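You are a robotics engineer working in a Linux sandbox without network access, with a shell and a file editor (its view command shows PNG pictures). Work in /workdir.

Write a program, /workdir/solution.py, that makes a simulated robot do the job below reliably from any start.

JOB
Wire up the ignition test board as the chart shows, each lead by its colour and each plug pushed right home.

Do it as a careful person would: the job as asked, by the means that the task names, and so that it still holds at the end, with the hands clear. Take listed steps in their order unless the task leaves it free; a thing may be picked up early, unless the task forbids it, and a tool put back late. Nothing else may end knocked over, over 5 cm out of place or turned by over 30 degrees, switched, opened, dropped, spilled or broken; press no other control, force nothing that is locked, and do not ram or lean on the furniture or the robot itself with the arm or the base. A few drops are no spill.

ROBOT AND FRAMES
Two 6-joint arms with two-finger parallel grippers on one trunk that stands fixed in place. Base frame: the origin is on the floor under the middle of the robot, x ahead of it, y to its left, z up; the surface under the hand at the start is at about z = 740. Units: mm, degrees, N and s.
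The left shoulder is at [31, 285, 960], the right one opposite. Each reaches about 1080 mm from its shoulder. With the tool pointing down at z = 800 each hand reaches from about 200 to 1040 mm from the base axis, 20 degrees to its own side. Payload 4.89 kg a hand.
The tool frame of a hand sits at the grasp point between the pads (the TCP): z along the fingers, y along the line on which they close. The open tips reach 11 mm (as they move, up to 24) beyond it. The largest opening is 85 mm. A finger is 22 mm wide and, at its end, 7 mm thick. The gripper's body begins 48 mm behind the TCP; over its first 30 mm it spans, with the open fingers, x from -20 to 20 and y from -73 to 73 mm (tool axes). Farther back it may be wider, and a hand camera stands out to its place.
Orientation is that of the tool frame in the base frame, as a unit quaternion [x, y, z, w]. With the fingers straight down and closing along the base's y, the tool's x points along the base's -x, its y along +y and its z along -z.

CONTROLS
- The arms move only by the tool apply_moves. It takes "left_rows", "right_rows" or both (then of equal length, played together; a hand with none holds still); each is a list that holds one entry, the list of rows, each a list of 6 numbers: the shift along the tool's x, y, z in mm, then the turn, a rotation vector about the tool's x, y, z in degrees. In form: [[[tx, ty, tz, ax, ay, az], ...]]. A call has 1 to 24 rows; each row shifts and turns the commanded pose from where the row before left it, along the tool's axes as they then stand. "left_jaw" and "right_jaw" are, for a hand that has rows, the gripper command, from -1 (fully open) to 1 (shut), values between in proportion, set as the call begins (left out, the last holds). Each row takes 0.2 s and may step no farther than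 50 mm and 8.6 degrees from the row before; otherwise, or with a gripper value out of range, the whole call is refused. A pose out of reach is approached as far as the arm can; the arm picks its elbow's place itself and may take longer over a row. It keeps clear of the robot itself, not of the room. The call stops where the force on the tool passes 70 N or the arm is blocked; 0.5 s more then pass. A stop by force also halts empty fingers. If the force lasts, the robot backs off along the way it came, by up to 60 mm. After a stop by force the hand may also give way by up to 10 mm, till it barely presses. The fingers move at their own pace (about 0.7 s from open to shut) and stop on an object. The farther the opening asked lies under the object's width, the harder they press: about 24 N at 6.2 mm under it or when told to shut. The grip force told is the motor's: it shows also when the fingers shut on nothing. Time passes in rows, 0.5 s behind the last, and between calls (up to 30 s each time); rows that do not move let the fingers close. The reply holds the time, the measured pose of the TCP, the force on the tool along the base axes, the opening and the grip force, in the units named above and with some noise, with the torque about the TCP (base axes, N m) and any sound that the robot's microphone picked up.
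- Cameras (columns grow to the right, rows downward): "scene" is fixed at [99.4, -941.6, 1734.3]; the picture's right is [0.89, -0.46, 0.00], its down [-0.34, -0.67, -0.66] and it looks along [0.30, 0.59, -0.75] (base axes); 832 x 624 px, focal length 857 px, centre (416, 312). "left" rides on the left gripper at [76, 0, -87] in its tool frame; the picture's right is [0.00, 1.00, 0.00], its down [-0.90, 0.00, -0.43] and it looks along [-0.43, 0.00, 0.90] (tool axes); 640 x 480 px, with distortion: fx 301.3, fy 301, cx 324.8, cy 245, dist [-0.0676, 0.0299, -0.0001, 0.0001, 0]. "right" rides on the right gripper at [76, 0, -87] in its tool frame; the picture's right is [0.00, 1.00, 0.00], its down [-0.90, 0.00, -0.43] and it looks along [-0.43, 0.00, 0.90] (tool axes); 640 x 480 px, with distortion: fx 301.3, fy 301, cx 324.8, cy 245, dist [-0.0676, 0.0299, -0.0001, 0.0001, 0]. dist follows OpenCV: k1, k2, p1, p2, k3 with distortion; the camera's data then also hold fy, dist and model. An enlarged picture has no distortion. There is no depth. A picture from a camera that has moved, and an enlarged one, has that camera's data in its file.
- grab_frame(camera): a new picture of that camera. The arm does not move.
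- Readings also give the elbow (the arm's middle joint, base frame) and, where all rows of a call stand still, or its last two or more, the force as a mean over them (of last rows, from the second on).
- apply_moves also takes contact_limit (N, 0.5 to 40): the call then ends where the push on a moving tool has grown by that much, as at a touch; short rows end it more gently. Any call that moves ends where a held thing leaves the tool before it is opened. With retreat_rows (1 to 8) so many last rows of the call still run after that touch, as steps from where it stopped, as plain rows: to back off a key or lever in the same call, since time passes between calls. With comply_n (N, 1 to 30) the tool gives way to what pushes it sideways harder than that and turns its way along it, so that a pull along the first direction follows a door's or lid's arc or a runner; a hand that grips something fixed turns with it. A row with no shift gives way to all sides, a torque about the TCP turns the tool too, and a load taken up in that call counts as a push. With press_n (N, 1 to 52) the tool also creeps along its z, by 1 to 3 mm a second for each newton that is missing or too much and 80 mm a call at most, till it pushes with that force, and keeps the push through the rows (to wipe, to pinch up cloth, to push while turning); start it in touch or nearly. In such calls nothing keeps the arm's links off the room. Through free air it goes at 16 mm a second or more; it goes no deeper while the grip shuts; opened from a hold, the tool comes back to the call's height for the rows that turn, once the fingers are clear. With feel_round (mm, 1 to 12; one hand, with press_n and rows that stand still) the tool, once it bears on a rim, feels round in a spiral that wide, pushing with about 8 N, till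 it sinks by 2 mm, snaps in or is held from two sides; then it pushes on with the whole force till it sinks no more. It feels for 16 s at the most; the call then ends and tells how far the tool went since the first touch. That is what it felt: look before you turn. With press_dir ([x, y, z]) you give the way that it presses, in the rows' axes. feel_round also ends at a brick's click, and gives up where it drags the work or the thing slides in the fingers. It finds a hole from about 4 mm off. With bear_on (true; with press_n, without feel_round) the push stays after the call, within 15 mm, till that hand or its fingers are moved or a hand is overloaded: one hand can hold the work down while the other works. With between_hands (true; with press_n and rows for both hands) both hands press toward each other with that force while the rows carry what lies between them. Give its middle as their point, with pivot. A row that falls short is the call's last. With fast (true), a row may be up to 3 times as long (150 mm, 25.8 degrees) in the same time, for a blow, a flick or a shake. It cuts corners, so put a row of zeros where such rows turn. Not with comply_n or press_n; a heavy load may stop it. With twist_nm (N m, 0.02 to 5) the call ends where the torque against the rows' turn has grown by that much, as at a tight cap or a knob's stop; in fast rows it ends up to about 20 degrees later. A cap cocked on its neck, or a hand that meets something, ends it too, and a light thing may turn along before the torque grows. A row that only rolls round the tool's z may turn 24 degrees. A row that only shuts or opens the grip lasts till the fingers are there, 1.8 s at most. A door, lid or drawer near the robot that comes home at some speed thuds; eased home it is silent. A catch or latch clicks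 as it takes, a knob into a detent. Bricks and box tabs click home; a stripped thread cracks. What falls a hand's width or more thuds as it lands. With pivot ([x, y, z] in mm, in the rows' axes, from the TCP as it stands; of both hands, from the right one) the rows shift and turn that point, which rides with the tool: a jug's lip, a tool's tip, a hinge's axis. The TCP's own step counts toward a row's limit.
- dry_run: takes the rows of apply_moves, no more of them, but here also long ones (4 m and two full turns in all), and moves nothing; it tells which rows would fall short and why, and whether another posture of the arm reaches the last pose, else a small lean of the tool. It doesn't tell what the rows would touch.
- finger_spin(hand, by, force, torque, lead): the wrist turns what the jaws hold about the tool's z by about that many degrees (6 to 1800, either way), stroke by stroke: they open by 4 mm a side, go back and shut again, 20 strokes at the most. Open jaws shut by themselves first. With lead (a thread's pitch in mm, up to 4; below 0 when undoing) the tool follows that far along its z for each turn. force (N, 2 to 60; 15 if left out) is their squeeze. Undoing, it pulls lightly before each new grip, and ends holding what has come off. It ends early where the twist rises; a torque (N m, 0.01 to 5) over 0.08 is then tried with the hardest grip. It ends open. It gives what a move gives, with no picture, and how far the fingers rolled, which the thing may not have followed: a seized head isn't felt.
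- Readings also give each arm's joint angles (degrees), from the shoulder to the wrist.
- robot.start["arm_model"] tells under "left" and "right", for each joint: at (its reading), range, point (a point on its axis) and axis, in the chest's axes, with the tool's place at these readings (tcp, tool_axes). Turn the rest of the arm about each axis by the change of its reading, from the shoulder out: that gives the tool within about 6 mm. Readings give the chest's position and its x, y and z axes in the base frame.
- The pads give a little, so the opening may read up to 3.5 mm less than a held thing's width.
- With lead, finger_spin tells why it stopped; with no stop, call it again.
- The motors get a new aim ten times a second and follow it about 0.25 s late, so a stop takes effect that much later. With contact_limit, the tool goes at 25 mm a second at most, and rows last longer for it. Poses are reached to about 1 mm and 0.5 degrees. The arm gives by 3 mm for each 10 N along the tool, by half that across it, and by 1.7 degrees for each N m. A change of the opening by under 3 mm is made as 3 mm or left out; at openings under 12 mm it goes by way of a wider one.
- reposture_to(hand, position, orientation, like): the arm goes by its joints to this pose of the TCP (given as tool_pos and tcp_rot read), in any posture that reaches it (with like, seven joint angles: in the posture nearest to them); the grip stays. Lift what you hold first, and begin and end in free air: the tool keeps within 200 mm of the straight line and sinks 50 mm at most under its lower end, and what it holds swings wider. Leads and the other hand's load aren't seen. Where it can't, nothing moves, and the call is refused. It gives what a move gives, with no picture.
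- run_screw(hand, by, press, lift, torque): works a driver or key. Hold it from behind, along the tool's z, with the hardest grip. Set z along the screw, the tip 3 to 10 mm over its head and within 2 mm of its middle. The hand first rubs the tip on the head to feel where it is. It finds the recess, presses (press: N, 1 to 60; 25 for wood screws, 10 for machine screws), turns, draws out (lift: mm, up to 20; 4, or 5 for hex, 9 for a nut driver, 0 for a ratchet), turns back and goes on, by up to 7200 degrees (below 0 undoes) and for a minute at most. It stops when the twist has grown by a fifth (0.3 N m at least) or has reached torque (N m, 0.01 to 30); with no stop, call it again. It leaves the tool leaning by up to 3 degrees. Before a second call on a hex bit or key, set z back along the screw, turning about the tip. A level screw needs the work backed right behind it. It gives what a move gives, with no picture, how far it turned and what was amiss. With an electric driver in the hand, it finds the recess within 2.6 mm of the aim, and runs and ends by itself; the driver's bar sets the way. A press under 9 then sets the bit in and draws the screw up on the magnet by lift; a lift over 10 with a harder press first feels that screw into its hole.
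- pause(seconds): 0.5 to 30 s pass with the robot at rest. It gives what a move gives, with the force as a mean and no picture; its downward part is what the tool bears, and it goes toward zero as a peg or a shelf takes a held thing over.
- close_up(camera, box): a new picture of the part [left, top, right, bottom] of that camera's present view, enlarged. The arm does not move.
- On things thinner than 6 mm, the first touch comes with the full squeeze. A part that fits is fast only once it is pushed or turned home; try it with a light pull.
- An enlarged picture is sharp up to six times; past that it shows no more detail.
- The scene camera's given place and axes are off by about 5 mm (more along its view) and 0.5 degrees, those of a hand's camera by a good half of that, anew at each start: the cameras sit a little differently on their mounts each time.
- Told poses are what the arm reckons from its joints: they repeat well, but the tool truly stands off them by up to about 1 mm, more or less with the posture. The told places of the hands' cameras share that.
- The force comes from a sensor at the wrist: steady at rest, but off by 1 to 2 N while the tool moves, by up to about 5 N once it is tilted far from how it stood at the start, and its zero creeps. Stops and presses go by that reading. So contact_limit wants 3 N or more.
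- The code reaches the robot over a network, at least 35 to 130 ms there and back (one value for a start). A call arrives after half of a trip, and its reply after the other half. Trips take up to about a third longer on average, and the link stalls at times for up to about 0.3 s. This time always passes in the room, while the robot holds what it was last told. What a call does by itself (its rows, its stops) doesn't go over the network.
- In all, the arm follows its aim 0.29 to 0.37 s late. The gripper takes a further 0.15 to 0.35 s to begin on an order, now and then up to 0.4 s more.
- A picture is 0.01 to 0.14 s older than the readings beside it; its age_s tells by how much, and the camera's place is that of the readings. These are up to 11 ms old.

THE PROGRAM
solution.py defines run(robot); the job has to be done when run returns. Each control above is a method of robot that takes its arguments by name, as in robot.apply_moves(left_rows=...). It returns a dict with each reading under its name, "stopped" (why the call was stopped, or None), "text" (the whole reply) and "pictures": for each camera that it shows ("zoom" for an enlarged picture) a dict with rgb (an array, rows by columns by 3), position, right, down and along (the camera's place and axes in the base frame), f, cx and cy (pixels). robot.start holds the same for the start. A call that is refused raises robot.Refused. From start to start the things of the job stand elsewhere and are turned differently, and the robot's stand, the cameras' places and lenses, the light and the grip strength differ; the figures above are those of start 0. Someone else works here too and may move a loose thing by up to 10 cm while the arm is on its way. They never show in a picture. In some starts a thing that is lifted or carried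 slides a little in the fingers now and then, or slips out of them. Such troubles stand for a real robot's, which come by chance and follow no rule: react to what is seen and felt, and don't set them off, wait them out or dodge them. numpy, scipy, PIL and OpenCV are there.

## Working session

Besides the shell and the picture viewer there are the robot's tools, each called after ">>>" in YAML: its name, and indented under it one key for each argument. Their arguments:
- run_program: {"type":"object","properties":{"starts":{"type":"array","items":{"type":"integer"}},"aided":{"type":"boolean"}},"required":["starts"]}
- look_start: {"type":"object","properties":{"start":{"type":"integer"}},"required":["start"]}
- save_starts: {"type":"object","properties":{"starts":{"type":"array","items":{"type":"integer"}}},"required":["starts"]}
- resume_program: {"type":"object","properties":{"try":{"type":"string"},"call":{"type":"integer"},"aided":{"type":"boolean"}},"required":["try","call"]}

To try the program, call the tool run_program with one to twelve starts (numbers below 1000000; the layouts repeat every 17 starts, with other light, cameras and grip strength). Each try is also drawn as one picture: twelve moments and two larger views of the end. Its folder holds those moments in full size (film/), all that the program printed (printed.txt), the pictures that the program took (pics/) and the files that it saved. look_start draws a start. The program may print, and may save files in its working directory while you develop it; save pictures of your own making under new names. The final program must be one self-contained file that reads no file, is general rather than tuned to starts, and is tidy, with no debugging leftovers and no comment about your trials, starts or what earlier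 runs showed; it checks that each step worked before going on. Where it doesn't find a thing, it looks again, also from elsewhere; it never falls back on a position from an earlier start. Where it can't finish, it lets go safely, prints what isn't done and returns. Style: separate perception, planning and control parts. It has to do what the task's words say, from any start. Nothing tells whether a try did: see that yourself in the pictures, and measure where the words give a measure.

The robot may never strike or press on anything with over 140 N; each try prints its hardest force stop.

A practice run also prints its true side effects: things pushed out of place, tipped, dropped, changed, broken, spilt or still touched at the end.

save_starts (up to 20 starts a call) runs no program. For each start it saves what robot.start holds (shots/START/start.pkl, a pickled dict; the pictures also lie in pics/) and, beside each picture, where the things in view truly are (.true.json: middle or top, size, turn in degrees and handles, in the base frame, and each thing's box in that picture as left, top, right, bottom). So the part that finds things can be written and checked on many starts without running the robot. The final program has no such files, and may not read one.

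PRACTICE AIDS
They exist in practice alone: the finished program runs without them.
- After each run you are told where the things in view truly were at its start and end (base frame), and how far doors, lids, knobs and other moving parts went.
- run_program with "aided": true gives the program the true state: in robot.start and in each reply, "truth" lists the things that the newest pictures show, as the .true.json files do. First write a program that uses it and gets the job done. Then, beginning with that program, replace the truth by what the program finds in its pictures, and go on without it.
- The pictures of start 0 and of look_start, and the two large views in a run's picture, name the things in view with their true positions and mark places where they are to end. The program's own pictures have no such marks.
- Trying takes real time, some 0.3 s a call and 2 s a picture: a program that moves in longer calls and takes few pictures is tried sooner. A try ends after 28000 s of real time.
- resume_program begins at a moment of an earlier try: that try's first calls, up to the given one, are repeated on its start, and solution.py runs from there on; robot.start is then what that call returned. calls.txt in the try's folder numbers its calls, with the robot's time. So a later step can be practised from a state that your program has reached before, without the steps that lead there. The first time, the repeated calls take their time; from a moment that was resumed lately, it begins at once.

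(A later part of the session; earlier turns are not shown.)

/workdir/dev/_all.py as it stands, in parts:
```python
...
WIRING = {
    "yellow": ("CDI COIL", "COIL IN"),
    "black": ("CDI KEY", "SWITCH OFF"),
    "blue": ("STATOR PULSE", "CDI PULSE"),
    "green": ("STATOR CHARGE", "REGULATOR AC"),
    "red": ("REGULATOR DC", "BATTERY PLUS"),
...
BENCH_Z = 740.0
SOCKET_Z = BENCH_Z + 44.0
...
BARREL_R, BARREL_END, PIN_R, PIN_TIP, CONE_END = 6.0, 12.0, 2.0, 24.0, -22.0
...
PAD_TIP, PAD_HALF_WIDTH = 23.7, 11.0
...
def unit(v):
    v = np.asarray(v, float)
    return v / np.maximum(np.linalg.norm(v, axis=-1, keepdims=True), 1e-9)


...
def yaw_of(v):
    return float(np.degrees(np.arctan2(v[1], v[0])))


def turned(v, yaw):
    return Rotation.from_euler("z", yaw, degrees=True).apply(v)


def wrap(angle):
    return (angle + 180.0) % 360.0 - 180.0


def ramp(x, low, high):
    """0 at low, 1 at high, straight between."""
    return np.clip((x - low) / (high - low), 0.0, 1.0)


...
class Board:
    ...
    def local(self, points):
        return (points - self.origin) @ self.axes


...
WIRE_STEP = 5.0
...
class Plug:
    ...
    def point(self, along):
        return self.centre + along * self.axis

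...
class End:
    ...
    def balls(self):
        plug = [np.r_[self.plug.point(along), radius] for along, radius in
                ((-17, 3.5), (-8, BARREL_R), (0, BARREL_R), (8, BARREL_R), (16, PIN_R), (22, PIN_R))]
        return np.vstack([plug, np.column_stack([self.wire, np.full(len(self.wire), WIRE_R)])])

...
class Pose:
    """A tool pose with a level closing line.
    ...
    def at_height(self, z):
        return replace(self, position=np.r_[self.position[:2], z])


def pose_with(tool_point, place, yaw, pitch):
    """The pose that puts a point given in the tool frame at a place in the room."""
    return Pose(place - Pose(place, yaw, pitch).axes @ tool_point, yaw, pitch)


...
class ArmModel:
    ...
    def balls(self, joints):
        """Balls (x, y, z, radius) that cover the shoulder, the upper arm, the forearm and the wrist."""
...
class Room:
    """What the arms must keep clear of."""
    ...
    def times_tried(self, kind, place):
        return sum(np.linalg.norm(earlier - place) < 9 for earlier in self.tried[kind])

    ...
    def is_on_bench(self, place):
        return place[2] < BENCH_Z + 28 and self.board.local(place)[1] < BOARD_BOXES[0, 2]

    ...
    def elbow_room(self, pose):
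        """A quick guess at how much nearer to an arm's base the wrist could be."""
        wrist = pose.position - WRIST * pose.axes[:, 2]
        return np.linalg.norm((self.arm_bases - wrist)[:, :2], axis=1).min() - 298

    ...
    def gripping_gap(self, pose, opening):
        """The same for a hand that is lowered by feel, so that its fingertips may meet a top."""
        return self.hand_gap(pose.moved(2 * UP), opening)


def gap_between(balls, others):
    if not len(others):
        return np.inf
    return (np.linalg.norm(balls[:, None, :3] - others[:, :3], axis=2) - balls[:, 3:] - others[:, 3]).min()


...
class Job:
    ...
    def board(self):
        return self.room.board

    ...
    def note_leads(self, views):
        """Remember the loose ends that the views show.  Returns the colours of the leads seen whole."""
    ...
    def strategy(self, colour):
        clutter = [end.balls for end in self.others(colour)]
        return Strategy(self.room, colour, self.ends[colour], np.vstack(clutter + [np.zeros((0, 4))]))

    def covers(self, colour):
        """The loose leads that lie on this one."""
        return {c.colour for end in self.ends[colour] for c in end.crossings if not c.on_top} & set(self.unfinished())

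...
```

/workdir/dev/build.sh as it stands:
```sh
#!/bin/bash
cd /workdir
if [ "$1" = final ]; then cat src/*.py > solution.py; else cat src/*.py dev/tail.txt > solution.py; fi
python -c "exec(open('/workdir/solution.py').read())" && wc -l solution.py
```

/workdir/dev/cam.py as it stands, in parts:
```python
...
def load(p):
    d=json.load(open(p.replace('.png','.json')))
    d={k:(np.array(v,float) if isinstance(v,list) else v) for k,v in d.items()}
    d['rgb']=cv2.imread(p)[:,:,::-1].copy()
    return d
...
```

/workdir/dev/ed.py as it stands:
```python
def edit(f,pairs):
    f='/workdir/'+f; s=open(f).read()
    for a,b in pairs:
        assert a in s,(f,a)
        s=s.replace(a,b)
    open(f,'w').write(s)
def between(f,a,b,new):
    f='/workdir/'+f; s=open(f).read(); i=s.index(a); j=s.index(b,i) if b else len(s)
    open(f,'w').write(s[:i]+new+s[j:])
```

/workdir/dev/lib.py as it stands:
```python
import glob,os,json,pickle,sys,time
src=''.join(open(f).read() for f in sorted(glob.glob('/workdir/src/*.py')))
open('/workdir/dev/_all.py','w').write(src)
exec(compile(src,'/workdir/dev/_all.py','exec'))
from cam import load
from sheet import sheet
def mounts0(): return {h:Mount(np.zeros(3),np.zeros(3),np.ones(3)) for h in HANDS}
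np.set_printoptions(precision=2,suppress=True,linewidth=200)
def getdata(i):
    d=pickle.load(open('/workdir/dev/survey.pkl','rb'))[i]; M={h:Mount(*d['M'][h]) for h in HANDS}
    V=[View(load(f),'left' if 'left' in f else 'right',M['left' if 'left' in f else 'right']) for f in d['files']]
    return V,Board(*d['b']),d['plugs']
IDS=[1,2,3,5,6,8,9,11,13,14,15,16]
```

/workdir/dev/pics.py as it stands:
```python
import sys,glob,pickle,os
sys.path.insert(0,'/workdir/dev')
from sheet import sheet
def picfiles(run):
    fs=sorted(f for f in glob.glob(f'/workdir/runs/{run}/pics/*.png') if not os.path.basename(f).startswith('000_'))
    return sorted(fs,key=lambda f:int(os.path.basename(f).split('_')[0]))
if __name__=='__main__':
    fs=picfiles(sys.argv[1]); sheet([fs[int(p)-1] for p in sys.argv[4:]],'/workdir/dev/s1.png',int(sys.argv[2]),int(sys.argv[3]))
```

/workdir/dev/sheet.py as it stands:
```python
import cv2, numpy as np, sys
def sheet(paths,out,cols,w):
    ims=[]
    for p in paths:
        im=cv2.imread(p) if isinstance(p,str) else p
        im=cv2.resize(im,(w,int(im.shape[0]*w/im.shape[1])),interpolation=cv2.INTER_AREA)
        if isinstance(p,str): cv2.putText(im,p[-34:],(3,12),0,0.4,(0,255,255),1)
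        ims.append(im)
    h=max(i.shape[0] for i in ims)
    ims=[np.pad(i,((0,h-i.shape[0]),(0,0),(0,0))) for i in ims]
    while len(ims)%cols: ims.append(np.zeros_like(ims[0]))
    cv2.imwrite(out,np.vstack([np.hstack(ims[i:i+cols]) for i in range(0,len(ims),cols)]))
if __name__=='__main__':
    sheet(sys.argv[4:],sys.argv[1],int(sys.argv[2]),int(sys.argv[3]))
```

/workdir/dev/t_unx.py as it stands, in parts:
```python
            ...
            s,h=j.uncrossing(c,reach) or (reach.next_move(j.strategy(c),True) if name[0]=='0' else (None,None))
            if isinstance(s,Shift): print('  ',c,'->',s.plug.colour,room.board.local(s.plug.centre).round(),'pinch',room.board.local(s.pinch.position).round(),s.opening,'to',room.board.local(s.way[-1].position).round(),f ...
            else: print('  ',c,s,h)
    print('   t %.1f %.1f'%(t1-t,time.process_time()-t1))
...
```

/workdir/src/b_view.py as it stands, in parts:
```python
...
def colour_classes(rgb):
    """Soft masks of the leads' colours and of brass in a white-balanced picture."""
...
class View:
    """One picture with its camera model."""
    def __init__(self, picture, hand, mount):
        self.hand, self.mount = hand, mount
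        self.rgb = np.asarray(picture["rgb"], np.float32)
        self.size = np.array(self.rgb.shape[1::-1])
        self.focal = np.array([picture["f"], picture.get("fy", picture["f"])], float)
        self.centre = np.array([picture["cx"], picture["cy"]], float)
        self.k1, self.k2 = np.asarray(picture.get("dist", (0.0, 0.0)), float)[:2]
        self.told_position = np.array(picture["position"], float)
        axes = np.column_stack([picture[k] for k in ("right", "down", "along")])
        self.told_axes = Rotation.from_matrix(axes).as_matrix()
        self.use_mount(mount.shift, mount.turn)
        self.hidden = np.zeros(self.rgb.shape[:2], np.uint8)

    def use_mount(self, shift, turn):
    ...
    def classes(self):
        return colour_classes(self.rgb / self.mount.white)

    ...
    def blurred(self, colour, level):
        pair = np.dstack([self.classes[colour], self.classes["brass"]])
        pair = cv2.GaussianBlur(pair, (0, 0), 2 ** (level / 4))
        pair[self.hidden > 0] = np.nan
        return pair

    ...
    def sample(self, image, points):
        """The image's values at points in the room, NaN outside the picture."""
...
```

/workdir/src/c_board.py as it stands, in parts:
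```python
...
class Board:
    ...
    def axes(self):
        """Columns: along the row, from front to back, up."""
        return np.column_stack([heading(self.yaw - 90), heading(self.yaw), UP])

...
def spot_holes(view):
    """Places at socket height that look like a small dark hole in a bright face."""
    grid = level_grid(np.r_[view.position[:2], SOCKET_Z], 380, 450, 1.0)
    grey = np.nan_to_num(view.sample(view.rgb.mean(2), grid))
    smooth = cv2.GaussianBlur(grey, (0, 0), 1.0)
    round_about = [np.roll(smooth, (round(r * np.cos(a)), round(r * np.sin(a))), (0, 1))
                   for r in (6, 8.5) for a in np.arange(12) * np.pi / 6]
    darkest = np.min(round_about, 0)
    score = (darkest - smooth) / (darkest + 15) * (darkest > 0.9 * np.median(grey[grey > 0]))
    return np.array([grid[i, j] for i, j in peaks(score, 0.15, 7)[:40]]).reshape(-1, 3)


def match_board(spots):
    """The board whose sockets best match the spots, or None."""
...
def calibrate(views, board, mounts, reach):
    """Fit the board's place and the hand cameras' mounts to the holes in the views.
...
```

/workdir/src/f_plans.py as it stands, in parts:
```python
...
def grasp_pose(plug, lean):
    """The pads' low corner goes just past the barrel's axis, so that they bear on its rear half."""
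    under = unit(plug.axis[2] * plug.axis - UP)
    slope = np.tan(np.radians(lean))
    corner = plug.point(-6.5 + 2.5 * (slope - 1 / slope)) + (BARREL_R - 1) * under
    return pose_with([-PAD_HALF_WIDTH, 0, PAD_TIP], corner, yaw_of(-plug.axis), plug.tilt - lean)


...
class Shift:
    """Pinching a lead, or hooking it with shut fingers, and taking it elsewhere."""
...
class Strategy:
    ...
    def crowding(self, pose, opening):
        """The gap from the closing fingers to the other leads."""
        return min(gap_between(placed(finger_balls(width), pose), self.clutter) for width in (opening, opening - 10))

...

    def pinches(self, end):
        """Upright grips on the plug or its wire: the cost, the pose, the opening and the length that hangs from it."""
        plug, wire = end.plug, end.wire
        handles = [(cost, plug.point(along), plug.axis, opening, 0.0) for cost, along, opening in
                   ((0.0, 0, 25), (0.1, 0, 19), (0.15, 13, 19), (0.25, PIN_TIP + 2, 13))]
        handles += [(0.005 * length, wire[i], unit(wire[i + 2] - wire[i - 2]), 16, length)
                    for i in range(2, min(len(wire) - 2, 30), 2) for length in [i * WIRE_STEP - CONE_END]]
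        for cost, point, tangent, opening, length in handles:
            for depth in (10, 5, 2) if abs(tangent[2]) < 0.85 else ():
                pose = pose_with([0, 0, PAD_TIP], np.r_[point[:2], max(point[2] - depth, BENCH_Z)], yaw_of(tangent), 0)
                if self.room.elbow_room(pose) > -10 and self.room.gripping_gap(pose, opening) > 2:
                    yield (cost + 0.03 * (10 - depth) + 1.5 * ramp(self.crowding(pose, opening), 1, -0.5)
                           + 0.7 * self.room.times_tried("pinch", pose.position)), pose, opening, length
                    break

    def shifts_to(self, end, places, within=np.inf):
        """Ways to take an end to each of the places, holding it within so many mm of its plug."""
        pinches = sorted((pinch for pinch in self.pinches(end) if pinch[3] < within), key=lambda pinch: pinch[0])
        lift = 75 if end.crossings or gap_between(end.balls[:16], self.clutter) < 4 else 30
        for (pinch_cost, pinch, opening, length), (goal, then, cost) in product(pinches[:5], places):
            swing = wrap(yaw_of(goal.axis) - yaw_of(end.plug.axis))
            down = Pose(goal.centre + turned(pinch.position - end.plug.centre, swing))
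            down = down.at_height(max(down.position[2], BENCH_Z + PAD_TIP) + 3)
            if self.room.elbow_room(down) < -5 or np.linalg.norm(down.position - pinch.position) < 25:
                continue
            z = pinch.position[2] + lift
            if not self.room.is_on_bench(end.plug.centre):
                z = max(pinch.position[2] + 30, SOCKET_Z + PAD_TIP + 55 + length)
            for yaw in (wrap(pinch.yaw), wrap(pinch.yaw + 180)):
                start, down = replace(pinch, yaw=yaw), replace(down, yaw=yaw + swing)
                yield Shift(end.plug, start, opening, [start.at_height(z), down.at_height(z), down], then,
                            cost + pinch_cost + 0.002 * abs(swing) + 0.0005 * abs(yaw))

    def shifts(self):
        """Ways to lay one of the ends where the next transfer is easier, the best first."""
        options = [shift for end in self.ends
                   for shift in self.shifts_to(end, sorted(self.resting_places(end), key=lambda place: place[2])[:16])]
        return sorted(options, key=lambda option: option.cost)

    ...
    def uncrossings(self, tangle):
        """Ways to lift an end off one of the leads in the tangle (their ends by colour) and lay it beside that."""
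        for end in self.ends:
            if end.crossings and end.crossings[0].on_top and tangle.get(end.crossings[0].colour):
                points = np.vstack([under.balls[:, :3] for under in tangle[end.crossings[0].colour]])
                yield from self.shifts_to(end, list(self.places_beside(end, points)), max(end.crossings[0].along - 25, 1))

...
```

```bash
cd /workdir/dev && cat > /tmp/e5.py <<'E'
import sys; sys.path.insert(0,'/workdir/dev')
from ed import *
between('src/f_plans.py','    def pinches(self, end):','    def shifts(self):','''    def pinches(self, end):
        """Grips on the plug or its wire: the cost, the pose, the opening and the length that hangs from it."""
        def upright(point, tangent):
            return [pose_with([0, 0, PAD_TIP], np.r_[point[:2], max(point[2] - depth, BENCH_Z)], yaw_of(tangent), 0)
                    for depth in (10, 5, 2) if abs(tangent[2]) < 0.85]

        plug, wire = end.plug, end.wire
        handles = [(cost, upright(plug.point(along), plug.axis), opening, 0.0) for cost, along, opening in
                   ((0.0, 0, 25), (0.1, 0, 19), (0.15, 13, 19), (0.25, PIN_TIP + 2, 13))]
        handles += [(cost, [grasp_pose(plug, 40)], opening, 0.0) for cost, opening in ((0.1, 25), (0.2, 19))]
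        handles += [(0.005 * length, upright(wire[i], unit(wire[i + 2] - wire[i - 2])), 16, length)
                    for i in range(2, min(len(wire) - 2, 30), 2) for length in [i * WIRE_STEP - CONE_END]]
        for cost, poses, opening, length in handles:
            for shallow, pose in enumerate(poses):
                if self.room.elbow_room(pose) > -10 and self.room.gripping_gap(pose, opening) > 2:
                    yield (cost + 0.12 * shallow + 1.5 * ramp(self.crowding(pose, opening), 1, -0.5)
                           + 0.7 * self.room.times_tried("pinch", pose.position)), pose, opening, length
                    break

    def shifts_to(self, end, places, within=np.inf):
        """Ways to take an end to each of the places, holding it within so many mm of its plug."""
        pinches = sorted((pinch for pinch in self.pinches(end) if pinch[3] < within), key=lambda pinch: pinch[0])
        lift = 75 if end.crossings or gap_between(end.balls[:16], self.clutter) < 4 else 30
        for (pinch_cost, pinch, opening, length), (goal, then, cost) in product(pinches[:7], places):
            swing = wrap(yaw_of(goal.axis) - yaw_of(end.plug.axis))
            place = goal.centre + turned(pinch.position - end.plug.centre, swing)
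            place[2] = max(place[2], BENCH_Z + PAD_TIP + 2.5 * bool(pinch.pitch)) + 3
            z = pinch.position[2] + lift
            if not self.room.is_on_bench(end.plug.centre):
                z = max(pinch.position[2] + 30, SOCKET_Z + PAD_TIP + 55 + length)
            for yaw in [pinch.yaw] if pinch.pitch else [pinch.yaw, wrap(pinch.yaw + 180)]:
                start, down = replace(pinch, yaw=yaw), Pose(place, yaw + swing, pinch.pitch)
                if self.room.elbow_room(down) > -5 and np.linalg.norm(place - pinch.position) > 25:
                    yield Shift(end.plug, start, opening, [start.at_height(z), down.at_height(z), down], then,
                                cost + pinch_cost + 0.002 * abs(swing) + 0.0005 * abs(yaw))

''')
edit('dev/t_unx.py',[("else: print('  ',c,s,h)","else: print('  ',c,s,h,[(room.board.local(e.plug.centre).round(),[(x.along,x.on_top,x.side) for x in e.crossings]) for e in j.ends[c]],len(list(j.strategy(c).uncrossings(j.ends))))"),("cost {s.cost:.2f}'","p{s.pinch.pitch:.0f} cost {s.cost:.2f}'")])
E
python /tmp/e5.py; python t_unx.py 2>&1 | cut -c1-260
```

```text
== L1 {'yellow': {'black'}, 'black': {'yellow'}}
   yellow -> yellow [-87. -86. -38.] pinch [-73. -88. -18.] 25 to [ -18. -208.  -15.] yaw -97>-39 p-40 cost 0.26 left
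   black -> yellow [-87. -86. -38.] pinch [-73. -88. -18.] 25 to [ -18. -208.  -15.] yaw -97>-39 p-40 cost 0.26 left
   t 8.6 0.1
== L6 {'yellow': {'blue'}, 'blue': {'yellow'}}
   yellow -> blue [ 287. -117.  -37.] pinch [ 306. -100.  -21.] 13 to [ 305. -218.  -18.] yaw -49>-121 p0 cost 0.42 right
   blue -> blue [ 287. -117.  -37.] pinch [ 306. -100.  -21.] 13 to [ 305. -218.  -18.] yaw -49>-121 p0 cost 0.42 right
   t 8.4 0.1
== start1p94 {'yellow': {'black'}, 'black': {'yellow'}}
   yellow -> yellow [-87. -87. -37.] pinch [-73. -88. -17.] 25 to [ -11. -214.  -14.] yaw -95>-37 p-40 cost 0.26 left
   black -> yellow [-87. -87. -37.] pinch [-73. -88. -17.] 25 to [ -11. -214.  -14.] yaw -95>-37 p-40 cost 0.26 left
   t 1.6 0.1
== start1p97 {'yellow': {'black'}, 'black': {'yellow'}}
   yellow -> yellow [-78. -93. -37.] pinch [-64. -98. -17.] 25 to [ -54. -177.  -14.] yaw -110>-62 p-41 cost 1.75 left
   black -> yellow [-78. -93. -37.] pinch [-64. -98. -17.] 25 to [ -54. -177.  -14.] yaw -110>-62 p-41 cost 1.75 left
   t 1.6 0.1
== start1p105 {'yellow': {'black'}, 'black': {'yellow'}}
   yellow -> yellow [ 329. -229.  -37.] pinch [ 352. -240.  -20.] 13 to [345. -86. -17.] yaw 64>108 p0 cost 0.47 right
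   black -> yellow [ 329. -229.  -37.] pinch [ 352. -240.  -20.] 13 to [345. -86. -17.] yaw 64>108 p0 cost 0.47 right
   t 1.6 0.1
== start1p182 {'yellow': {'black'}, 'black': {'yellow'}}
   yellow -> yellow [ 443. -194.  -37.] pinch [ 443. -194.  -20.] 25 to [467. -98. -17.] yaw 30>86 p0 cost 0.18 right
   black -> yellow [ 443. -194.  -37.] pinch [ 443. -194.  -20.] 25 to [467. -98. -17.] yaw 30>86 p0 cost 0.18 right
   t 1.4 0.1
== start1p238 {'yellow': {'black'}, 'black': {'yellow'}}
   yellow None None [(array([ 116., -153.,  -37.]), [(44, True, np.float64(1.0)), (73, False, np.float64(-1.0))])] 0
   black None None [(array([ 130., -142.,  -37.]), [(36, False, np.float64(-1.0)), (69, True, np.float64(1.0))])] 0
   t 1.3 0.0
== start10p15 {'yellow': {'black'}, 'black': {'yellow'}}
   yellow -> yellow [-75. -85. -36.] pinch [-61. -92. -17.] 25 to [ -27. -191.  -14.] yaw -118>-43 p-44 cost 0.31 left
   black -> yellow [-75. -85. -36.] pinch [-61. -92. -17.] 25 to [ -27. -191.  -14.] yaw -118>-43 p-44 cost 0.31 left
   t 3.5 0.1
== 012p101 {}
   yellow -> yellow [243.  -1.   7.] pinch [243.  -1.  26.] 25 to [ 213. -158.  -16.] yaw -23>39 p0 cost 0.59 left
   black None None [] 0
   t 1.2 0.7
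```

```bash
cd /workdir/dev && cat > /tmp/e6.py <<'E'
import sys; sys.path.insert(0,'/workdir/dev')
from ed import *
edit('src/b_view.py',[('''        self.rgb = np.asarray(picture["rgb"], np.float32)
        self.size = np.array(self.rgb.shape[1::-1])''','''        self.raw = np.asarray(picture["rgb"], np.uint8)
        self.size = np.array(self.raw.shape[1::-1])'''),
('np.zeros(self.rgb.shape[:2], np.uint8)\n','''np.zeros(self.raw.shape[:2], np.uint8)

    @property
    def rgb(self):
        return self.raw.astype(np.float32)
'''),
('return colour_classes(self.rgb / self.mount.white)','return {name: np.uint8(255 * mask + 0.5) for name, mask in colour_classes(self.rgb / self.mount.white).items()}'),
('self.classes["brass"]])\n','self.classes["brass"]]) * np.float32(1 / 255)\n')])
edit('src/c_board.py',[('''    round_about = [np.roll(smooth, (round(r * np.cos(a)), round(r * np.sin(a))), (0, 1))
                   for r in (6, 8.5) for a in np.arange(12) * np.pi / 6]
    darkest = np.min(round_about, 0)
''','''    rings = np.zeros((19, 19), np.uint8)
    for radius, angle in product((6, 8.5), np.arange(12) * np.pi / 6):
        rings[9 + round(radius * np.cos(angle)), 9 + round(radius * np.sin(angle))] = 1
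    darkest = cv2.erode(smooth, rings)
'''),('''    grey = np.nan_to_num(view.sample(view.rgb.mean(2), grid))
    smooth = cv2.GaussianBlur(grey, (0, 0), 1.0)''','''    picture = view.rgb.mean(2)
    grey = np.nan_to_num(np.vstack([view.sample(picture, strip) for strip in np.array_split(grid, 8)]))
    smooth = cv2.GaussianBlur(grey, (0, 0), 1.0)''')])
E
python /tmp/e6.py; cat > t_mem.py <<'E'
from lib import *
import resource
from pics import picfiles
rss=lambda:resource.getrusage(0).ru_maxrss//1000
print(rss())
for run in ('011_start1','011_start10'):
    fs=[f for f in picfiles(run) if 'zoom' not in f][:12]; M=mounts0(); V=[View(load(f),'left' if 'left' in f else 'right',M['left' if 'left' in f else 'right']) for f in fs]
    b=match_board(np.concatenate([spot_holes(v) for v in V[:2]])); print(b,rss())
    for reach in (12,4): b,c=calibrate(V,b,M,reach)
    print(b,c,rss())
    room=Room(np.array([[31,285,960],[31,-285,960.]])); room.board=b
    j=Job.__new__(Job); j.room=room; j.ends={c:[] for c in WIRING}
    t=time.process_time(); print(j.note_leads([v for v in V if v.axes[2,2]<-0.85 and v.position[0]<420]),rss(),time.process_time()-t)
    print({c:j.covers(c) for c in WIRING})
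E
python t_mem.py; python -c "
import pickle;r=pickle.load(open('/workdir/runs/012_start1/rec.pkl','rb'))
from PIL import Image;import glob
print({Image.open(f).size for f in glob.glob('/workdir/runs/012_start1/pics/*.png')})"
```

```text
93
Board(origin=array([482.78, 298.6 , 784.  ]), yaw=-0.45636513129603884) 162
Board(origin=array([481.33, 300.14, 783.47]), yaw=np.float64(-0.03453841888030993)) {'left': 41, 'right': 39} 162
{'blue', 'green', 'red', 'yellow', 'black'} 268 5.408125309999999
{'yellow': {'black'}, 'black': {'yellow', 'blue'}, 'blue': set(), 'green': set(), 'red': set()}
Board(origin=array([482.5, 304. , 784. ]), yaw=-0.3369022561628583) 310
Board(origin=array([480.77, 300.05, 782.88]), yaw=np.float64(-0.12756317187835506)) {'left': 42, 'right': 41} 310
{'blue', 'green', 'red', 'yellow', 'black'} 310 5.5249562690000005
{'yellow': {'black'}, 'black': {'yellow'}, 'blue': set(), 'green': set(), 'red': {'green'}}
{(640, 480)}
```

```bash
cd /workdir && ls dev/cfg.txt 2>/dev/null; dev/build.sh && (nohup sh -c 'for i in $(seq 1 200); do echo $(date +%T) $(free -m | sed -n 2p) $(ps -eo rss,comm --sort=-rss | head -8 | tail -7 | tr -s " \n" " "); sleep 60; done' > /tmp/mon.txt 2>&1 &)
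```

```text
2052 solution.py
```

>>> run_program:
  starts: [17,18,19,22,25,26,28,30,32,33]
  aided: true

```text
start 17: the program ran to its end; ended at 678 s after 456 calls; force stops 0; side effects: none; picture: runs/013_start17/film.png
truly, at the start (base frame, mm): yellow lead middle [470.0, 137.0, 742.0]; yellow plug middle [470.0, 297.0, 746.0], turned 180.0 degrees; yellow plug middle [469.0, -23.0, 746.0], turned 180.0 degrees; black lead middle [412.0, 112.0, 742.0]; black plug middle [420.0, 271.0, 746.0], turned 177.0 degrees; black plug middle [404.0, -48.0, 746.0], turned 177.0 degrees; blue lead middle [359.0, 59.0, 742.0]; blue plug middle [379.0, 218.0, 746.0], turned 173.0 degrees; blue plug middle [340.0, -99.0, 746.0], turned 173.0 degrees; green lead middle [447.0, -297.0, 742.0]; green plug middle [466.0, -138.0, 746.0], turned 173.0 degrees; green plug middle [428.0, -456.0, 746.0], turned 173.0 degrees; red lead middle [396.0, -298.0, 742.0]; red plug middle [416.0, -139.0, 746.0], turned 173.0 degrees; red plug middle [375.0, -456.0, 746.0], turned 173.0 degrees; wiring chart middle [818.0, -119.0, 873.0], turned -94.0 degrees
truly, at the end (base frame, mm): yellow lead middle [605.0, 204.0, 875.0]; yellow plug middle [581.0, 250.0, 791.0], turned -13.0 degrees; yellow plug middle [581.0, 165.0, 791.0], turned -175.0 degrees; black lead middle [584.0, 99.0, 818.0]; black plug middle [581.0, 10.0, 791.0], turned 14.0 degrees; black plug middle [581.0, 125.0, 791.0], turned -170.0 degrees; blue lead middle [570.0, 24.0, 835.0]; blue plug middle [581.0, -80.0, 791.0], turned 44.0 degrees; blue plug middle [581.0, 85.0, 791.0], turned -179.0 degrees; green lead middle [565.0, -200.0, 821.0]; green plug middle [581.0, -210.0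, 791.0], turned -5.0 degrees; green plug middle [581.0, -120.0, 791.0], turned 160.0 degrees; red lead middle [585.0, -269.0, 825.0]; red plug middle [581.0, -355.0, 791.0], turned 9.0 degrees; red plug middle [581.0, -250.0, 791.0], turned 178.0 degrees; scrap tray middle [545.0, 625.0, 754.0], turned -90.0 degrees
All five leads are plugged in as the chart shows.
[456 t678 p146] cpu 43 MB 366 T 10 S 0 P 0

start 18: the program ran to its end; ended at 276 s after 163 calls; force stops 0; side effects: red lead a is still touched; picture: runs/013_start18/film.png
truly, at the start (base frame, mm): yellow lead middle [378.0, 235.0, 743.0]; yellow plug middle [395.0, 394.0, 746.0], turned 174.0 degrees; yellow plug middle [365.0, 77.0, 746.0], turned -5.0 degrees; black lead middle [367.0, 292.0, 743.0]; black plug middle [379.0, 451.0, 746.0], turned -4.0 degrees; black plug middle [356.0, 133.0, 746.0], turned 180.0 degrees; blue lead middle [345.0, 173.0, 742.0]; blue plug middle [371.0, 331.0, 746.0], turned -10.0 degrees; blue plug middle [319.0, 15.0, 746.0], turned 171.0 degrees; green lead middle [399.0, -175.0, 742.0]; green plug middle [392.0, -15.0, 746.0], turned -177.0 degrees; green plug middle [407.0, -334.0, 746.0], turned -177.0 degrees; red lead middle [305.0, -132.0, 742.0]; red plug middle [265.0, 23.0, 746.0], turned -166.0 degrees; red plug middle [344.0, -287.0, 746.0], turned -166.0 degrees; wiring chart middle [726.0, 98.0, 873.0], turned -86.0 degrees
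truly, at the end (base frame, mm): yellow lead middle [378.0, 235.0, 743.0]; yellow plug middle [395.0, 394.0, 746.0], turned 174.0 degrees; yellow plug middle [365.0, 77.0, 746.0], turned -5.0 degrees; black lead middle [367.0, 292.0, 743.0]; black plug middle [379.0, 451.0, 746.0], turned -4.0 degrees; black plug middle [356.0, 133.0, 746.0], turned 180.0 degrees; blue lead middle [345.0, 173.0, 742.0]; blue plug middle [371.0, 331.0, 746.0], turned -10.0 degrees; blue plug middle [319.0, 15.0, 746.0], turned 171.0 degrees; green lead middle [399.0, -175.0, 742.0]; green plug middle [391.0, -15.0, 746.0], turned -177.0 degrees; green plug middle [407.0, -334.0, 746.0], turned -177.0 degrees; red lead middle [489.0, -227.0, 839.0]; red plug middle [483.0, -306.0, 825.0], turned -14.0 degrees; red plug middle [481.0, -200.0, 791.0], turned 161.0 degrees; finned head middle [485.0, -685.0, 754.0], turned -85.0 degrees
~~~~^^^^^^^^^^^
  File "solution.py", line 1984, in w
    r=f(*a,**k)
  File "solution.py", line 1858, in transfer
    if not plugging.plug_in():
           ~~~~~~~~~~~~~~~~^^
  File "solution.py", line 1597, in plug_in
    if self.line_up() and self.push():
                          ~~~~~~~~~^^
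  File "solution.py", line 1985, in w
    if after: after(r,*a,**k)
              ~~~~~^^^^^^^^^^
  File "solution.py", line 2009, in _pushed
    tip=np.array(q[h+'_tool_pos'])+Rotation.from_quat(q[h+'_tcp_rot']).as_matrix()@s.held.point(24)
                 ~^^^^^^^^^^^^^^^
KeyError: 'right_tool_pos'

[163 t276 p54] cpu 27 MB 325 T 3 S 0 P 0

start 19: the program ran to its end; ended at 838 s after 519 calls; force stops 0; side effects: none; picture: runs/013_start19/film.png
truly, at the start (base frame, mm): yellow lead middle [332.0, 117.0, 742.0]; yellow plug middle [336.0, 277.0, 746.0], turned -2.0 degrees; yellow plug middle [329.0, -43.0, 746.0], turned 179.0 degrees; black lead middle [368.0, 216.0, 743.0]; black plug middle [378.0, 375.0, 746.0], turned -180.0 degrees; black plug middle [357.0, 57.0, 746.0], turned -3.0 degrees; blue lead middle [355.0, 273.0, 742.0]; blue plug middle [326.0, 427.0, 746.0], turned -173.0 degrees; blue plug middle [379.0, 118.0, 746.0], turned 2.0 degrees; green lead middle [279.0, -94.0, 743.0]; green plug middle [297.0, 62.0, 746.0], turned -12.0 degrees; green plug middle [273.0, -252.0, 746.0], turned 178.0 degrees; red lead middle [302.0, -172.0, 742.0]; red plug middle [302.0, -14.0, 746.0], turned 176.0 degrees; red plug middle [308.0, -331.0, 746.0], turned -178.0 degrees; wiring chart middle [714.0, -96.0, 873.0], turned -87.0 degrees
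truly, at the end (base frame, mm): yellow lead middle [504.0, 259.0, 876.0]; yellow plug middle [481.0, 300.0, 791.0], turned 36.0 degrees; yellow plug middle [481.0, 215.0, 791.0], turned -180.0 degrees; black lead middle [522.0, 119.0, 823.0]; black plug middle [481.0, 175.0, 791.0], turned -14.0 degrees; black plug middle [481.0, 60.0, 791.0], turned -60.0 degrees; blue lead middle [503.0, 38.0, 850.0]; blue plug middle [481.0, 135.0, 791.0], turned -3.0 degrees; blue plug middle [482.0, -30.0, 791.0], turned -136.0 degrees; green lead middle [485.0, -78.0, 822.0]; green plug middle [481.0, -160.0, 791.0], turned 55.0 degrees; green plug middle [481.0, -70.0, 791.0], turned 165.0 degrees; red lead middle [486.0, -228.0, 820.0]; red plug middle [481.0, -305.0, 791.0], turned -16.0 degrees; red plug middle [481.0, -200.0, 791.0], turned 158.0 degrees; scrap tray middle [445.0, 675.0, 754.0], turned -90.0 degrees
All five leads are plugged in as the chart shows.
[519 t838 p157] cpu 50 MB 372 T 10 S 2 P 0

start 22: the program ran to its end; ended at 2303 s after 1380 calls; force stops 0; side effects: none; picture: runs/013_start22/film.png
truly, at the start (base frame, mm): yellow lead middle [372.0, 202.0, 742.0]; yellow plug middle [357.0, 361.0, 746.0], turned -175.0 degrees; yellow plug middle [385.0, 44.0, 746.0], turned -176.0 degrees; black lead middle [391.0, 253.0, 744.0]; black plug middle [411.0, 411.0, 746.0], turned -2.0 degrees; black plug middle [325.0, 113.0, 746.0], turned 144.0 degrees; blue lead middle [312.0, 269.0, 742.0]; blue plug middle [348.0, 425.0, 746.0], turned 167.0 degrees; blue plug middle [276.0, 113.0, 746.0], turned 167.0 degrees; green lead middle [300.0, -144.0, 743.0]; green plug middle [341.0, 11.0, 746.0], turned -12.0 degrees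; green plug middle [269.0, -302.0, 746.0], turned 179.0 degrees; red lead middle [290.0, -180.0, 742.0]; red plug middle [262.0, -25.0, 746.0], turned -172.0 degrees; red plug middle [313.0, -335.0, 746.0], turned -1.0 degrees; wiring chart middle [757.0, -44.0, 873.0], turned -90.0 degrees
truly, at the end (base frame, mm): yellow lead middle [511.0, 259.0, 872.0]; yellow plug middle [481.0, 300.0, 791.0], turned 21.0 degrees; yellow plug middle [481.0, 215.0, 791.0], turned 178.0 degrees; black lead middle [506.0, 107.0, 870.0]; black plug middle [481.0, 175.0, 791.0], turned 15.0 degrees; black plug middle [481.0, 60.0, 791.0], turned -137.0 degrees; blue lead middle [504.0, 39.0, 857.0]; blue plug middle [481.0, 135.0, 791.0], turned 3.0 degrees; blue plug middle [481.0, -30.0, 791.0], turned -162.0 degrees; green lead middle [510.0, -116.0, 873.0]; green plug middle [481.0, -70.0, 791.0], turned 16.0 degrees; green plug middle [481.0, -160.0, 791.0], turned 164.0 degrees; red lead middle [426.0, -170.0, 796.0]; red plug middle [303.0, -163.0, 746.0], turned 52.0 degrees; red plug middle [481.0, -200.0, 791.0], turned 164.0 degrees; scrap tray middle [445.0, 675.0, 754.0], turned -90.0 degrees
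Not done: no red plug in BATTERY PLUS
[1380 t2303 p398] cpu 114 MB 382 T 33 S 17 P 0

start 25: the program ran to its end; ended at 797 s after 531 calls; force stops 0; side effects: none; picture: runs/013_start25/film.png
truly, at the start (base frame, mm): yellow lead middle [427.0, 251.0, 742.0]; yellow plug middle [451.0, 410.0, 746.0], turned 171.0 degrees; yellow plug middle [403.0, 93.0, 746.0], turned 171.0 degrees; black lead middle [273.0, 102.0, 742.0]; black plug middle [299.0, 260.0, 746.0], turned 171.0 degrees; black plug middle [247.0, -56.0, 746.0], turned 171.0 degrees; blue lead middle [341.0, 194.0, 742.0]; blue plug middle [349.0, 354.0, 746.0], turned 177.0 degrees; blue plug middle [333.0, 34.0, 746.0], turned 177.0 degrees; green lead middle [400.0, -209.0, 742.0]; green plug middle [398.0, -50.0, 746.0], turned -179.0 degrees; green plug middle [403.0, -370.0, 746.0], turned -179.0 degrees; red lead middle [349.0, -200.0, 742.0]; red plug middle [358.0, -40.0, 746.0], turned 177.0 degrees; red plug middle [341.0, -360.0, 746.0], turned 177.0 degrees; wiring chart middle [711.0, -70.0, 873.0], turned -89.0 degrees
truly, at the end (base frame, mm): yellow lead middle [509.0, 262.0, 872.0]; yellow plug middle [481.0, 300.0, 791.0], turned 98.0 degrees; yellow plug middle [481.0, 215.0, 791.0], turned -180.0 degrees; black lead middle [481.0, 148.0, 821.0]; black plug middle [481.0, 60.0, 791.0], turned 15.0 degrees; black plug middle [481.0, 175.0, 791.0], turned 179.0 degrees; blue lead middle [502.0, 42.0, 864.0]; blue plug middle [481.0, 135.0, 791.0], turned -5.0 degrees; blue plug middle [481.0, -30.0, 791.0], turned -151.0 degrees; green lead middle [479.0, -77.0, 835.0]; green plug middle [481.0, -160.0, 791.0], turned 18.0 degrees; green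 plug middle [481.0, -70.0, 791.0], turned -180.0 degrees; red lead middle [504.0, -273.0, 866.0]; red plug middle [481.0, -200.0, 791.0], turned 3.0 degrees; red plug middle [481.0, -305.0, 791.0], turned 137.0 degrees; scrap tray middle [445.0, 675.0, 754.0], turned -90.0 degrees
All five leads are plugged in as the chart shows.
[531 t797 p168] cpu 55 MB 374 T 10 S 2 P 0

start 26: the program ran to its end; ended at 726 s after 470 calls; force stops 0; side effects: none; picture: runs/013_start26/film.png
truly, at the start (base frame, mm): yellow lead middle [460.0, 54.0, 742.0]; yellow plug middle [451.0, 214.0, 746.0], turned -177.0 degrees; yellow plug middle [468.0, -105.0, 746.0], turned -177.0 degrees; black lead middle [361.0, 145.0, 742.0]; black plug middle [349.0, 304.0, 746.0], turned -176.0 degrees; black plug middle [374.0, -15.0, 746.0], turned -175.0 degrees; blue lead middle [308.0, 85.0, 742.0]; blue plug middle [295.0, 245.0, 746.0], turned -175.0 degrees; blue plug middle [321.0, -74.0, 746.0], turned -175.0 degrees; green lead middle [392.0, -293.0, 743.0]; green plug middle [385.0, -134.0, 746.0], turned 1.0 degrees; green plug middle [396.0, -452.0, 746.0], turned 177.0 degrees; red lead middle [404.0, -336.0, 742.0]; red plug middle [450.0, -182.0, 746.0], turned 164.0 degrees; red plug middle [356.0, -489.0, 746.0], turned -18.0 degrees; wiring chart middle [789.0, -216.0, 873.0], turned -96.0 degrees
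truly, at the end (base frame, mm): yellow lead middle [537.0, 194.0, 833.0]; yellow plug middle [531.0, 115.0, 791.0], turned -8.0 degrees; black lead middle [561.0, 3.0, 866.0]; black plug middle [531.0, 75.0, 791.0], turned 1.0 degrees; black plug middle [531.0, -40.0, 791.0], turned -144.0 degrees; blue lead middle [544.0, -62.0, 863.0]; blue plug middle [531.0, 35.0, 791.0], turned 1.0 degrees; blue plug middle [531.0, -130.0, 791.0], turned 169.0 degrees; green lead middle [523.0, -255.0, 819.0]; green plug middle [531.0, -260.0, 791.0], turned 14.0 degrees; green plug middle [531.0, -170.0, 791.0], turned 138.0 degrees; red lead middle [528.0, -384.0, 815.0]; red plug middle [531.0, -405.0, 791.0], turned -28.0 degrees; red plug middle [531.0, -300.0, 791.0], turned -119.0 degrees; scrap tray middle [495.0, 575.0, 754.0], turned -90.0 degrees; base gasket middle [370.0, -808.0, 760.0], turned -90.0 degrees
All five leads are plugged in as the chart shows.
[470 t726 p149] cpu 45 MB 361 T 10 S 1 P 0

start 28: the program ran to its end; ended at 738 s after 465 calls; force stops 0; side effects: none; picture: runs/013_start28/film.png
truly, at the start (base frame, mm): yellow lead middle [392.0, 175.0, 742.0]; yellow plug middle [420.0, 333.0, 746.0], turned 170.0 degrees; yellow plug middle [364.0, 18.0, 746.0], turned 170.0 degrees; black lead middle [233.0, 82.0, 742.0]; black plug middle [228.0, 242.0, 746.0], turned -178.0 degrees; black plug middle [238.0, -78.0, 746.0], turned -178.0 degrees; blue lead middle [246.0, 246.0, 742.0]; blue plug middle [254.0, 405.0, 746.0], turned 177.0 degrees; blue plug middle [247.0, 85.0, 746.0], turned 2.0 degrees; green lead middle [365.0, -208.0, 742.0]; green plug middle [397.0, -51.0, 746.0], turned 168.0 degrees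; green plug middle [332.0, -365.0, 746.0], turned 168.0 degrees; red lead middle [269.0, -221.0, 742.0]; red plug middle [312.0, -67.0, 746.0], turned 164.0 degrees; red plug middle [226.0, -375.0, 746.0], turned 165.0 degrees; wiring chart middle [732.0, 78.0, 873.0], turned -96.0 degrees
truly, at the end (base frame, mm): yellow lead middle [452.0, 241.0, 857.0]; yellow plug middle [481.0, 215.0, 791.0], turned -57.0 degrees; yellow plug middle [481.0, 300.0, 791.0], turned -140.0 degrees; black lead middle [502.0, 119.0, 875.0]; black plug middle [481.0, 175.0, 791.0], turned 22.0 degrees; black plug middle [481.0, 60.0, 791.0], turned 180.0 degrees; blue lead middle [513.0, 42.0, 847.0]; blue plug middle [481.0, 135.0, 791.0], turned 30.0 degrees; blue plug middle [481.0, -30.0, 791.0], turned -169.0 degrees; green lead middle [459.0, -150.0, 831.0]; green plug middle [481.0, -160.0, 791.0], turned -6.0 degrees; green plug middle [481.0, -70.0, 791.0], turned 151.0 degrees; red lead middle [486.0, -218.0, 840.0]; red plug middle [481.0, -305.0, 791.0], turned -15.0 degrees; red plug middle [481.0, -200.0, 791.0], turned -119.0 degrees; base gasket middle [320.0, -708.0, 760.0], turned -90.0 degrees
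All five leads are plugged in as the chart shows.
[465 t738 p149] cpu 45 MB 375 T 10 S 1 P 0

start 30: the program ran to its end; ended at 774 s after 514 calls; force stops 0; side effects: none; picture: runs/013_start30/film.png
truly, at the start (base frame, mm): yellow lead middle [352.0, 101.0, 742.0]; yellow plug middle [375.0, 259.0, 746.0], turned -8.0 degrees; yellow plug middle [328.0, -57.0, 746.0], turned 172.0 degrees; black lead middle [334.0, 242.0, 744.0]; black plug middle [370.0, 397.0, 746.0], turned -14.0 degrees; black plug middle [297.0, 87.0, 746.0], turned 166.0 degrees; blue lead middle [307.0, 179.0, 742.0]; blue plug middle [270.0, 329.0, 746.0], turned 5.0 degrees; blue plug middle [350.0, 30.0, 749.0], turned 175.0 degrees; green lead middle [378.0, -157.0, 742.0]; green plug middle [387.0, 3.0, 746.0], turned 177.0 degrees; green plug middle [369.0, -316.0, 746.0], turned 177.0 degrees; red lead middle [318.0, -300.0, 742.0]; red plug middle [341.0, -142.0, 746.0], turned 172.0 degrees; red plug middle [295.0, -458.0, 746.0], turned 172.0 degrees; wiring chart middle [754.0, -63.0, 873.0], turned -98.0 degrees
truly, at the end (base frame, mm): yellow lead middle [478.0, 219.0, 820.0]; yellow plug middle [481.0, 215.0, 791.0], turned 12.0 degrees; yellow plug middle [481.0, 300.0, 791.0], turned -166.0 degrees; black lead middle [513.0, 101.0, 860.0]; black plug middle [481.0, 175.0, 791.0], turned 29.0 degrees; black plug middle [481.0, 60.0, 791.0], turned 172.0 degrees; blue lead middle [471.0, 74.0, 831.0]; blue plug middle [481.0, -30.0, 791.0], turned 43.0 degrees; blue plug middle [481.0, 135.0, 791.0], turned 167.0 degrees; green lead middle [471.0, -151.0, 820.0]; green plug middle [481.0, -160.0, 791.0], turned -6.0 degrees;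 green plug middle [481.0, -70.0, 791.0], turned -168.0 degrees; red lead middle [468.0, -223.0, 848.0]; red plug middle [481.0, -305.0, 791.0], turned -13.0 degrees; red plug middle [481.0, -200.0, 791.0], turned -122.0 degrees; scrap tray middle [445.0, 675.0, 754.0], turned -90.0 degrees
All five leads are plugged in as the chart shows.
[514 t774 p164] cpu 54 MB 396 T 10 S 2 P 0

start 32: the program ran to its end; ended at 735 s after 484 calls; force stops 0; side effects: none; picture: runs/013_start32/film.png
truly, at the start (base frame, mm): yellow lead middle [396.0, 156.0, 742.0]; yellow plug middle [405.0, 316.0, 746.0], turned 177.0 degrees; yellow plug middle [387.0, -4.0, 746.0], turned 177.0 degrees; black lead middle [347.0, 263.0, 742.0]; black plug middle [341.0, 423.0, 746.0], turned -178.0 degrees; black plug middle [354.0, 103.0, 746.0], turned -178.0 degrees; blue lead middle [264.0, 234.0, 742.0]; blue plug middle [303.0, 389.0, 746.0], turned 166.0 degrees; blue plug middle [225.0, 79.0, 746.0], turned 166.0 degrees; green lead middle [334.0, -144.0, 742.0]; green plug middle [287.0, 8.0, 746.0], turned -163.0 degrees; green plug middle [382.0, -297.0, 746.0], turned -163.0 degrees; red lead middle [317.0, -292.0, 742.0]; red plug middle [261.0, -141.0, 746.0], turned -160.0 degrees; red plug middle [372.0, -442.0, 746.0], turned -160.0 degrees; wiring chart middle [741.0, -27.0, 873.0], turned -91.0 degrees
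truly, at the end (base frame, mm): yellow lead middle [471.0, 223.0, 815.0]; yellow plug middle [481.0, 215.0, 791.0], turned -1.0 degrees; yellow plug middle [481.0, 300.0, 791.0], turned -169.0 degrees; black lead middle [511.0, 137.0, 825.0]; black plug middle [481.0, 175.0, 791.0], turned 17.0 degrees; black plug middle [481.0, 60.0, 791.0], turned 14.0 degrees; blue lead middle [489.0, 37.0, 863.0]; blue plug middle [481.0, 135.0, 791.0], turned -10.0 degrees; blue plug middle [481.0, -30.0, 791.0], turned 179.0 degrees; green lead middle [509.0, -113.0, 873.0]; green plug middle [481.0, -70.0, 791.0], turned 16.0 degrees; green plug middle [481.0, -160.0, 791.0], turned -180.0 degrees; red lead middle [465.0, -223.0, 838.0]; red plug middle [481.0, -305.0, 791.0], turned -7.0 degrees; red plug middle [481.0, -200.0, 791.0], turned -118.0 degrees; scrap tray middle [445.0, 675.0, 754.0], turned -90.0 degrees
All five leads are plugged in as the chart shows.
[484 t735 p149] cpu 46 MB 372 T 10 S 1 P 0

start 33: the program ran to its end; ended at 736 s after 470 calls; force stops 0; side effects: none; picture: runs/013_start33/film.png
truly, at the start (base frame, mm): yellow lead middle [455.0, 134.0, 742.0]; yellow plug middle [457.0, 289.0, 746.0], turned -13.0 degrees; yellow plug middle [455.0, -20.0, 746.0], turned 170.0 degrees; black lead middle [466.0, 229.0, 744.0]; black plug middle [519.0, 380.0, 746.0], turned -17.0 degrees; black plug middle [409.0, 79.0, 746.0], turned 159.0 degrees; blue lead middle [357.0, 209.0, 742.0]; blue plug middle [332.0, 367.0, 746.0], turned -171.0 degrees; blue plug middle [382.0, 51.0, 746.0], turned -171.0 degrees; green lead middle [470.0, -312.0, 742.0]; green plug middle [470.0, -152.0, 746.0], turned -180.0 degrees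; green plug middle [471.0, -472.0, 746.0], turned -180.0 degrees; red lead middle [359.0, -304.0, 742.0]; red plug middle [385.0, -146.0, 746.0], turned 171.0 degrees; red plug middle [333.0, -462.0, 746.0], turned 171.0 degrees; wiring chart middle [817.0, -97.0, 873.0], turned -90.0 degrees
truly, at the end (base frame, mm): yellow lead middle [581.0, 168.0, 857.0]; yellow plug middle [581.0, 250.0, 791.0], turned -15.0 degrees; yellow plug middle [581.0, 165.0, 791.0], turned -179.0 degrees; black lead middle [606.0, 50.0, 866.0]; black plug middle [581.0, 125.0, 791.0], turned 16.0 degrees; black plug middle [581.0, 10.0, 791.0], turned -164.0 degrees; blue lead middle [579.0, 28.0, 842.0]; blue plug middle [581.0, -80.0, 791.0], turned 11.0 degrees; blue plug middle [581.0, 85.0, 791.0], turned -177.0 degrees; green lead middle [608.0, -166.0, 874.0]; green plug middle [581.0, -120.0, 791.0], turned -4.0 degrees; green plug middle [581.0, -210.0, 791.0], turned -177.0 degrees; red lead middle [584.0, -271.0, 822.0]; red plug middle [581.0, -355.0, 791.0], turned 12.0 degrees; red plug middle [581.0, -250.0, 791.0], turned 179.0 degrees; scrap tray middle [545.0, 625.0, 754.0], turned -90.0 degrees
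All five leads are plugged in as the chart shows.
[470 t736 p151] cpu 43 MB 376 T 10 S 1 P 0
```

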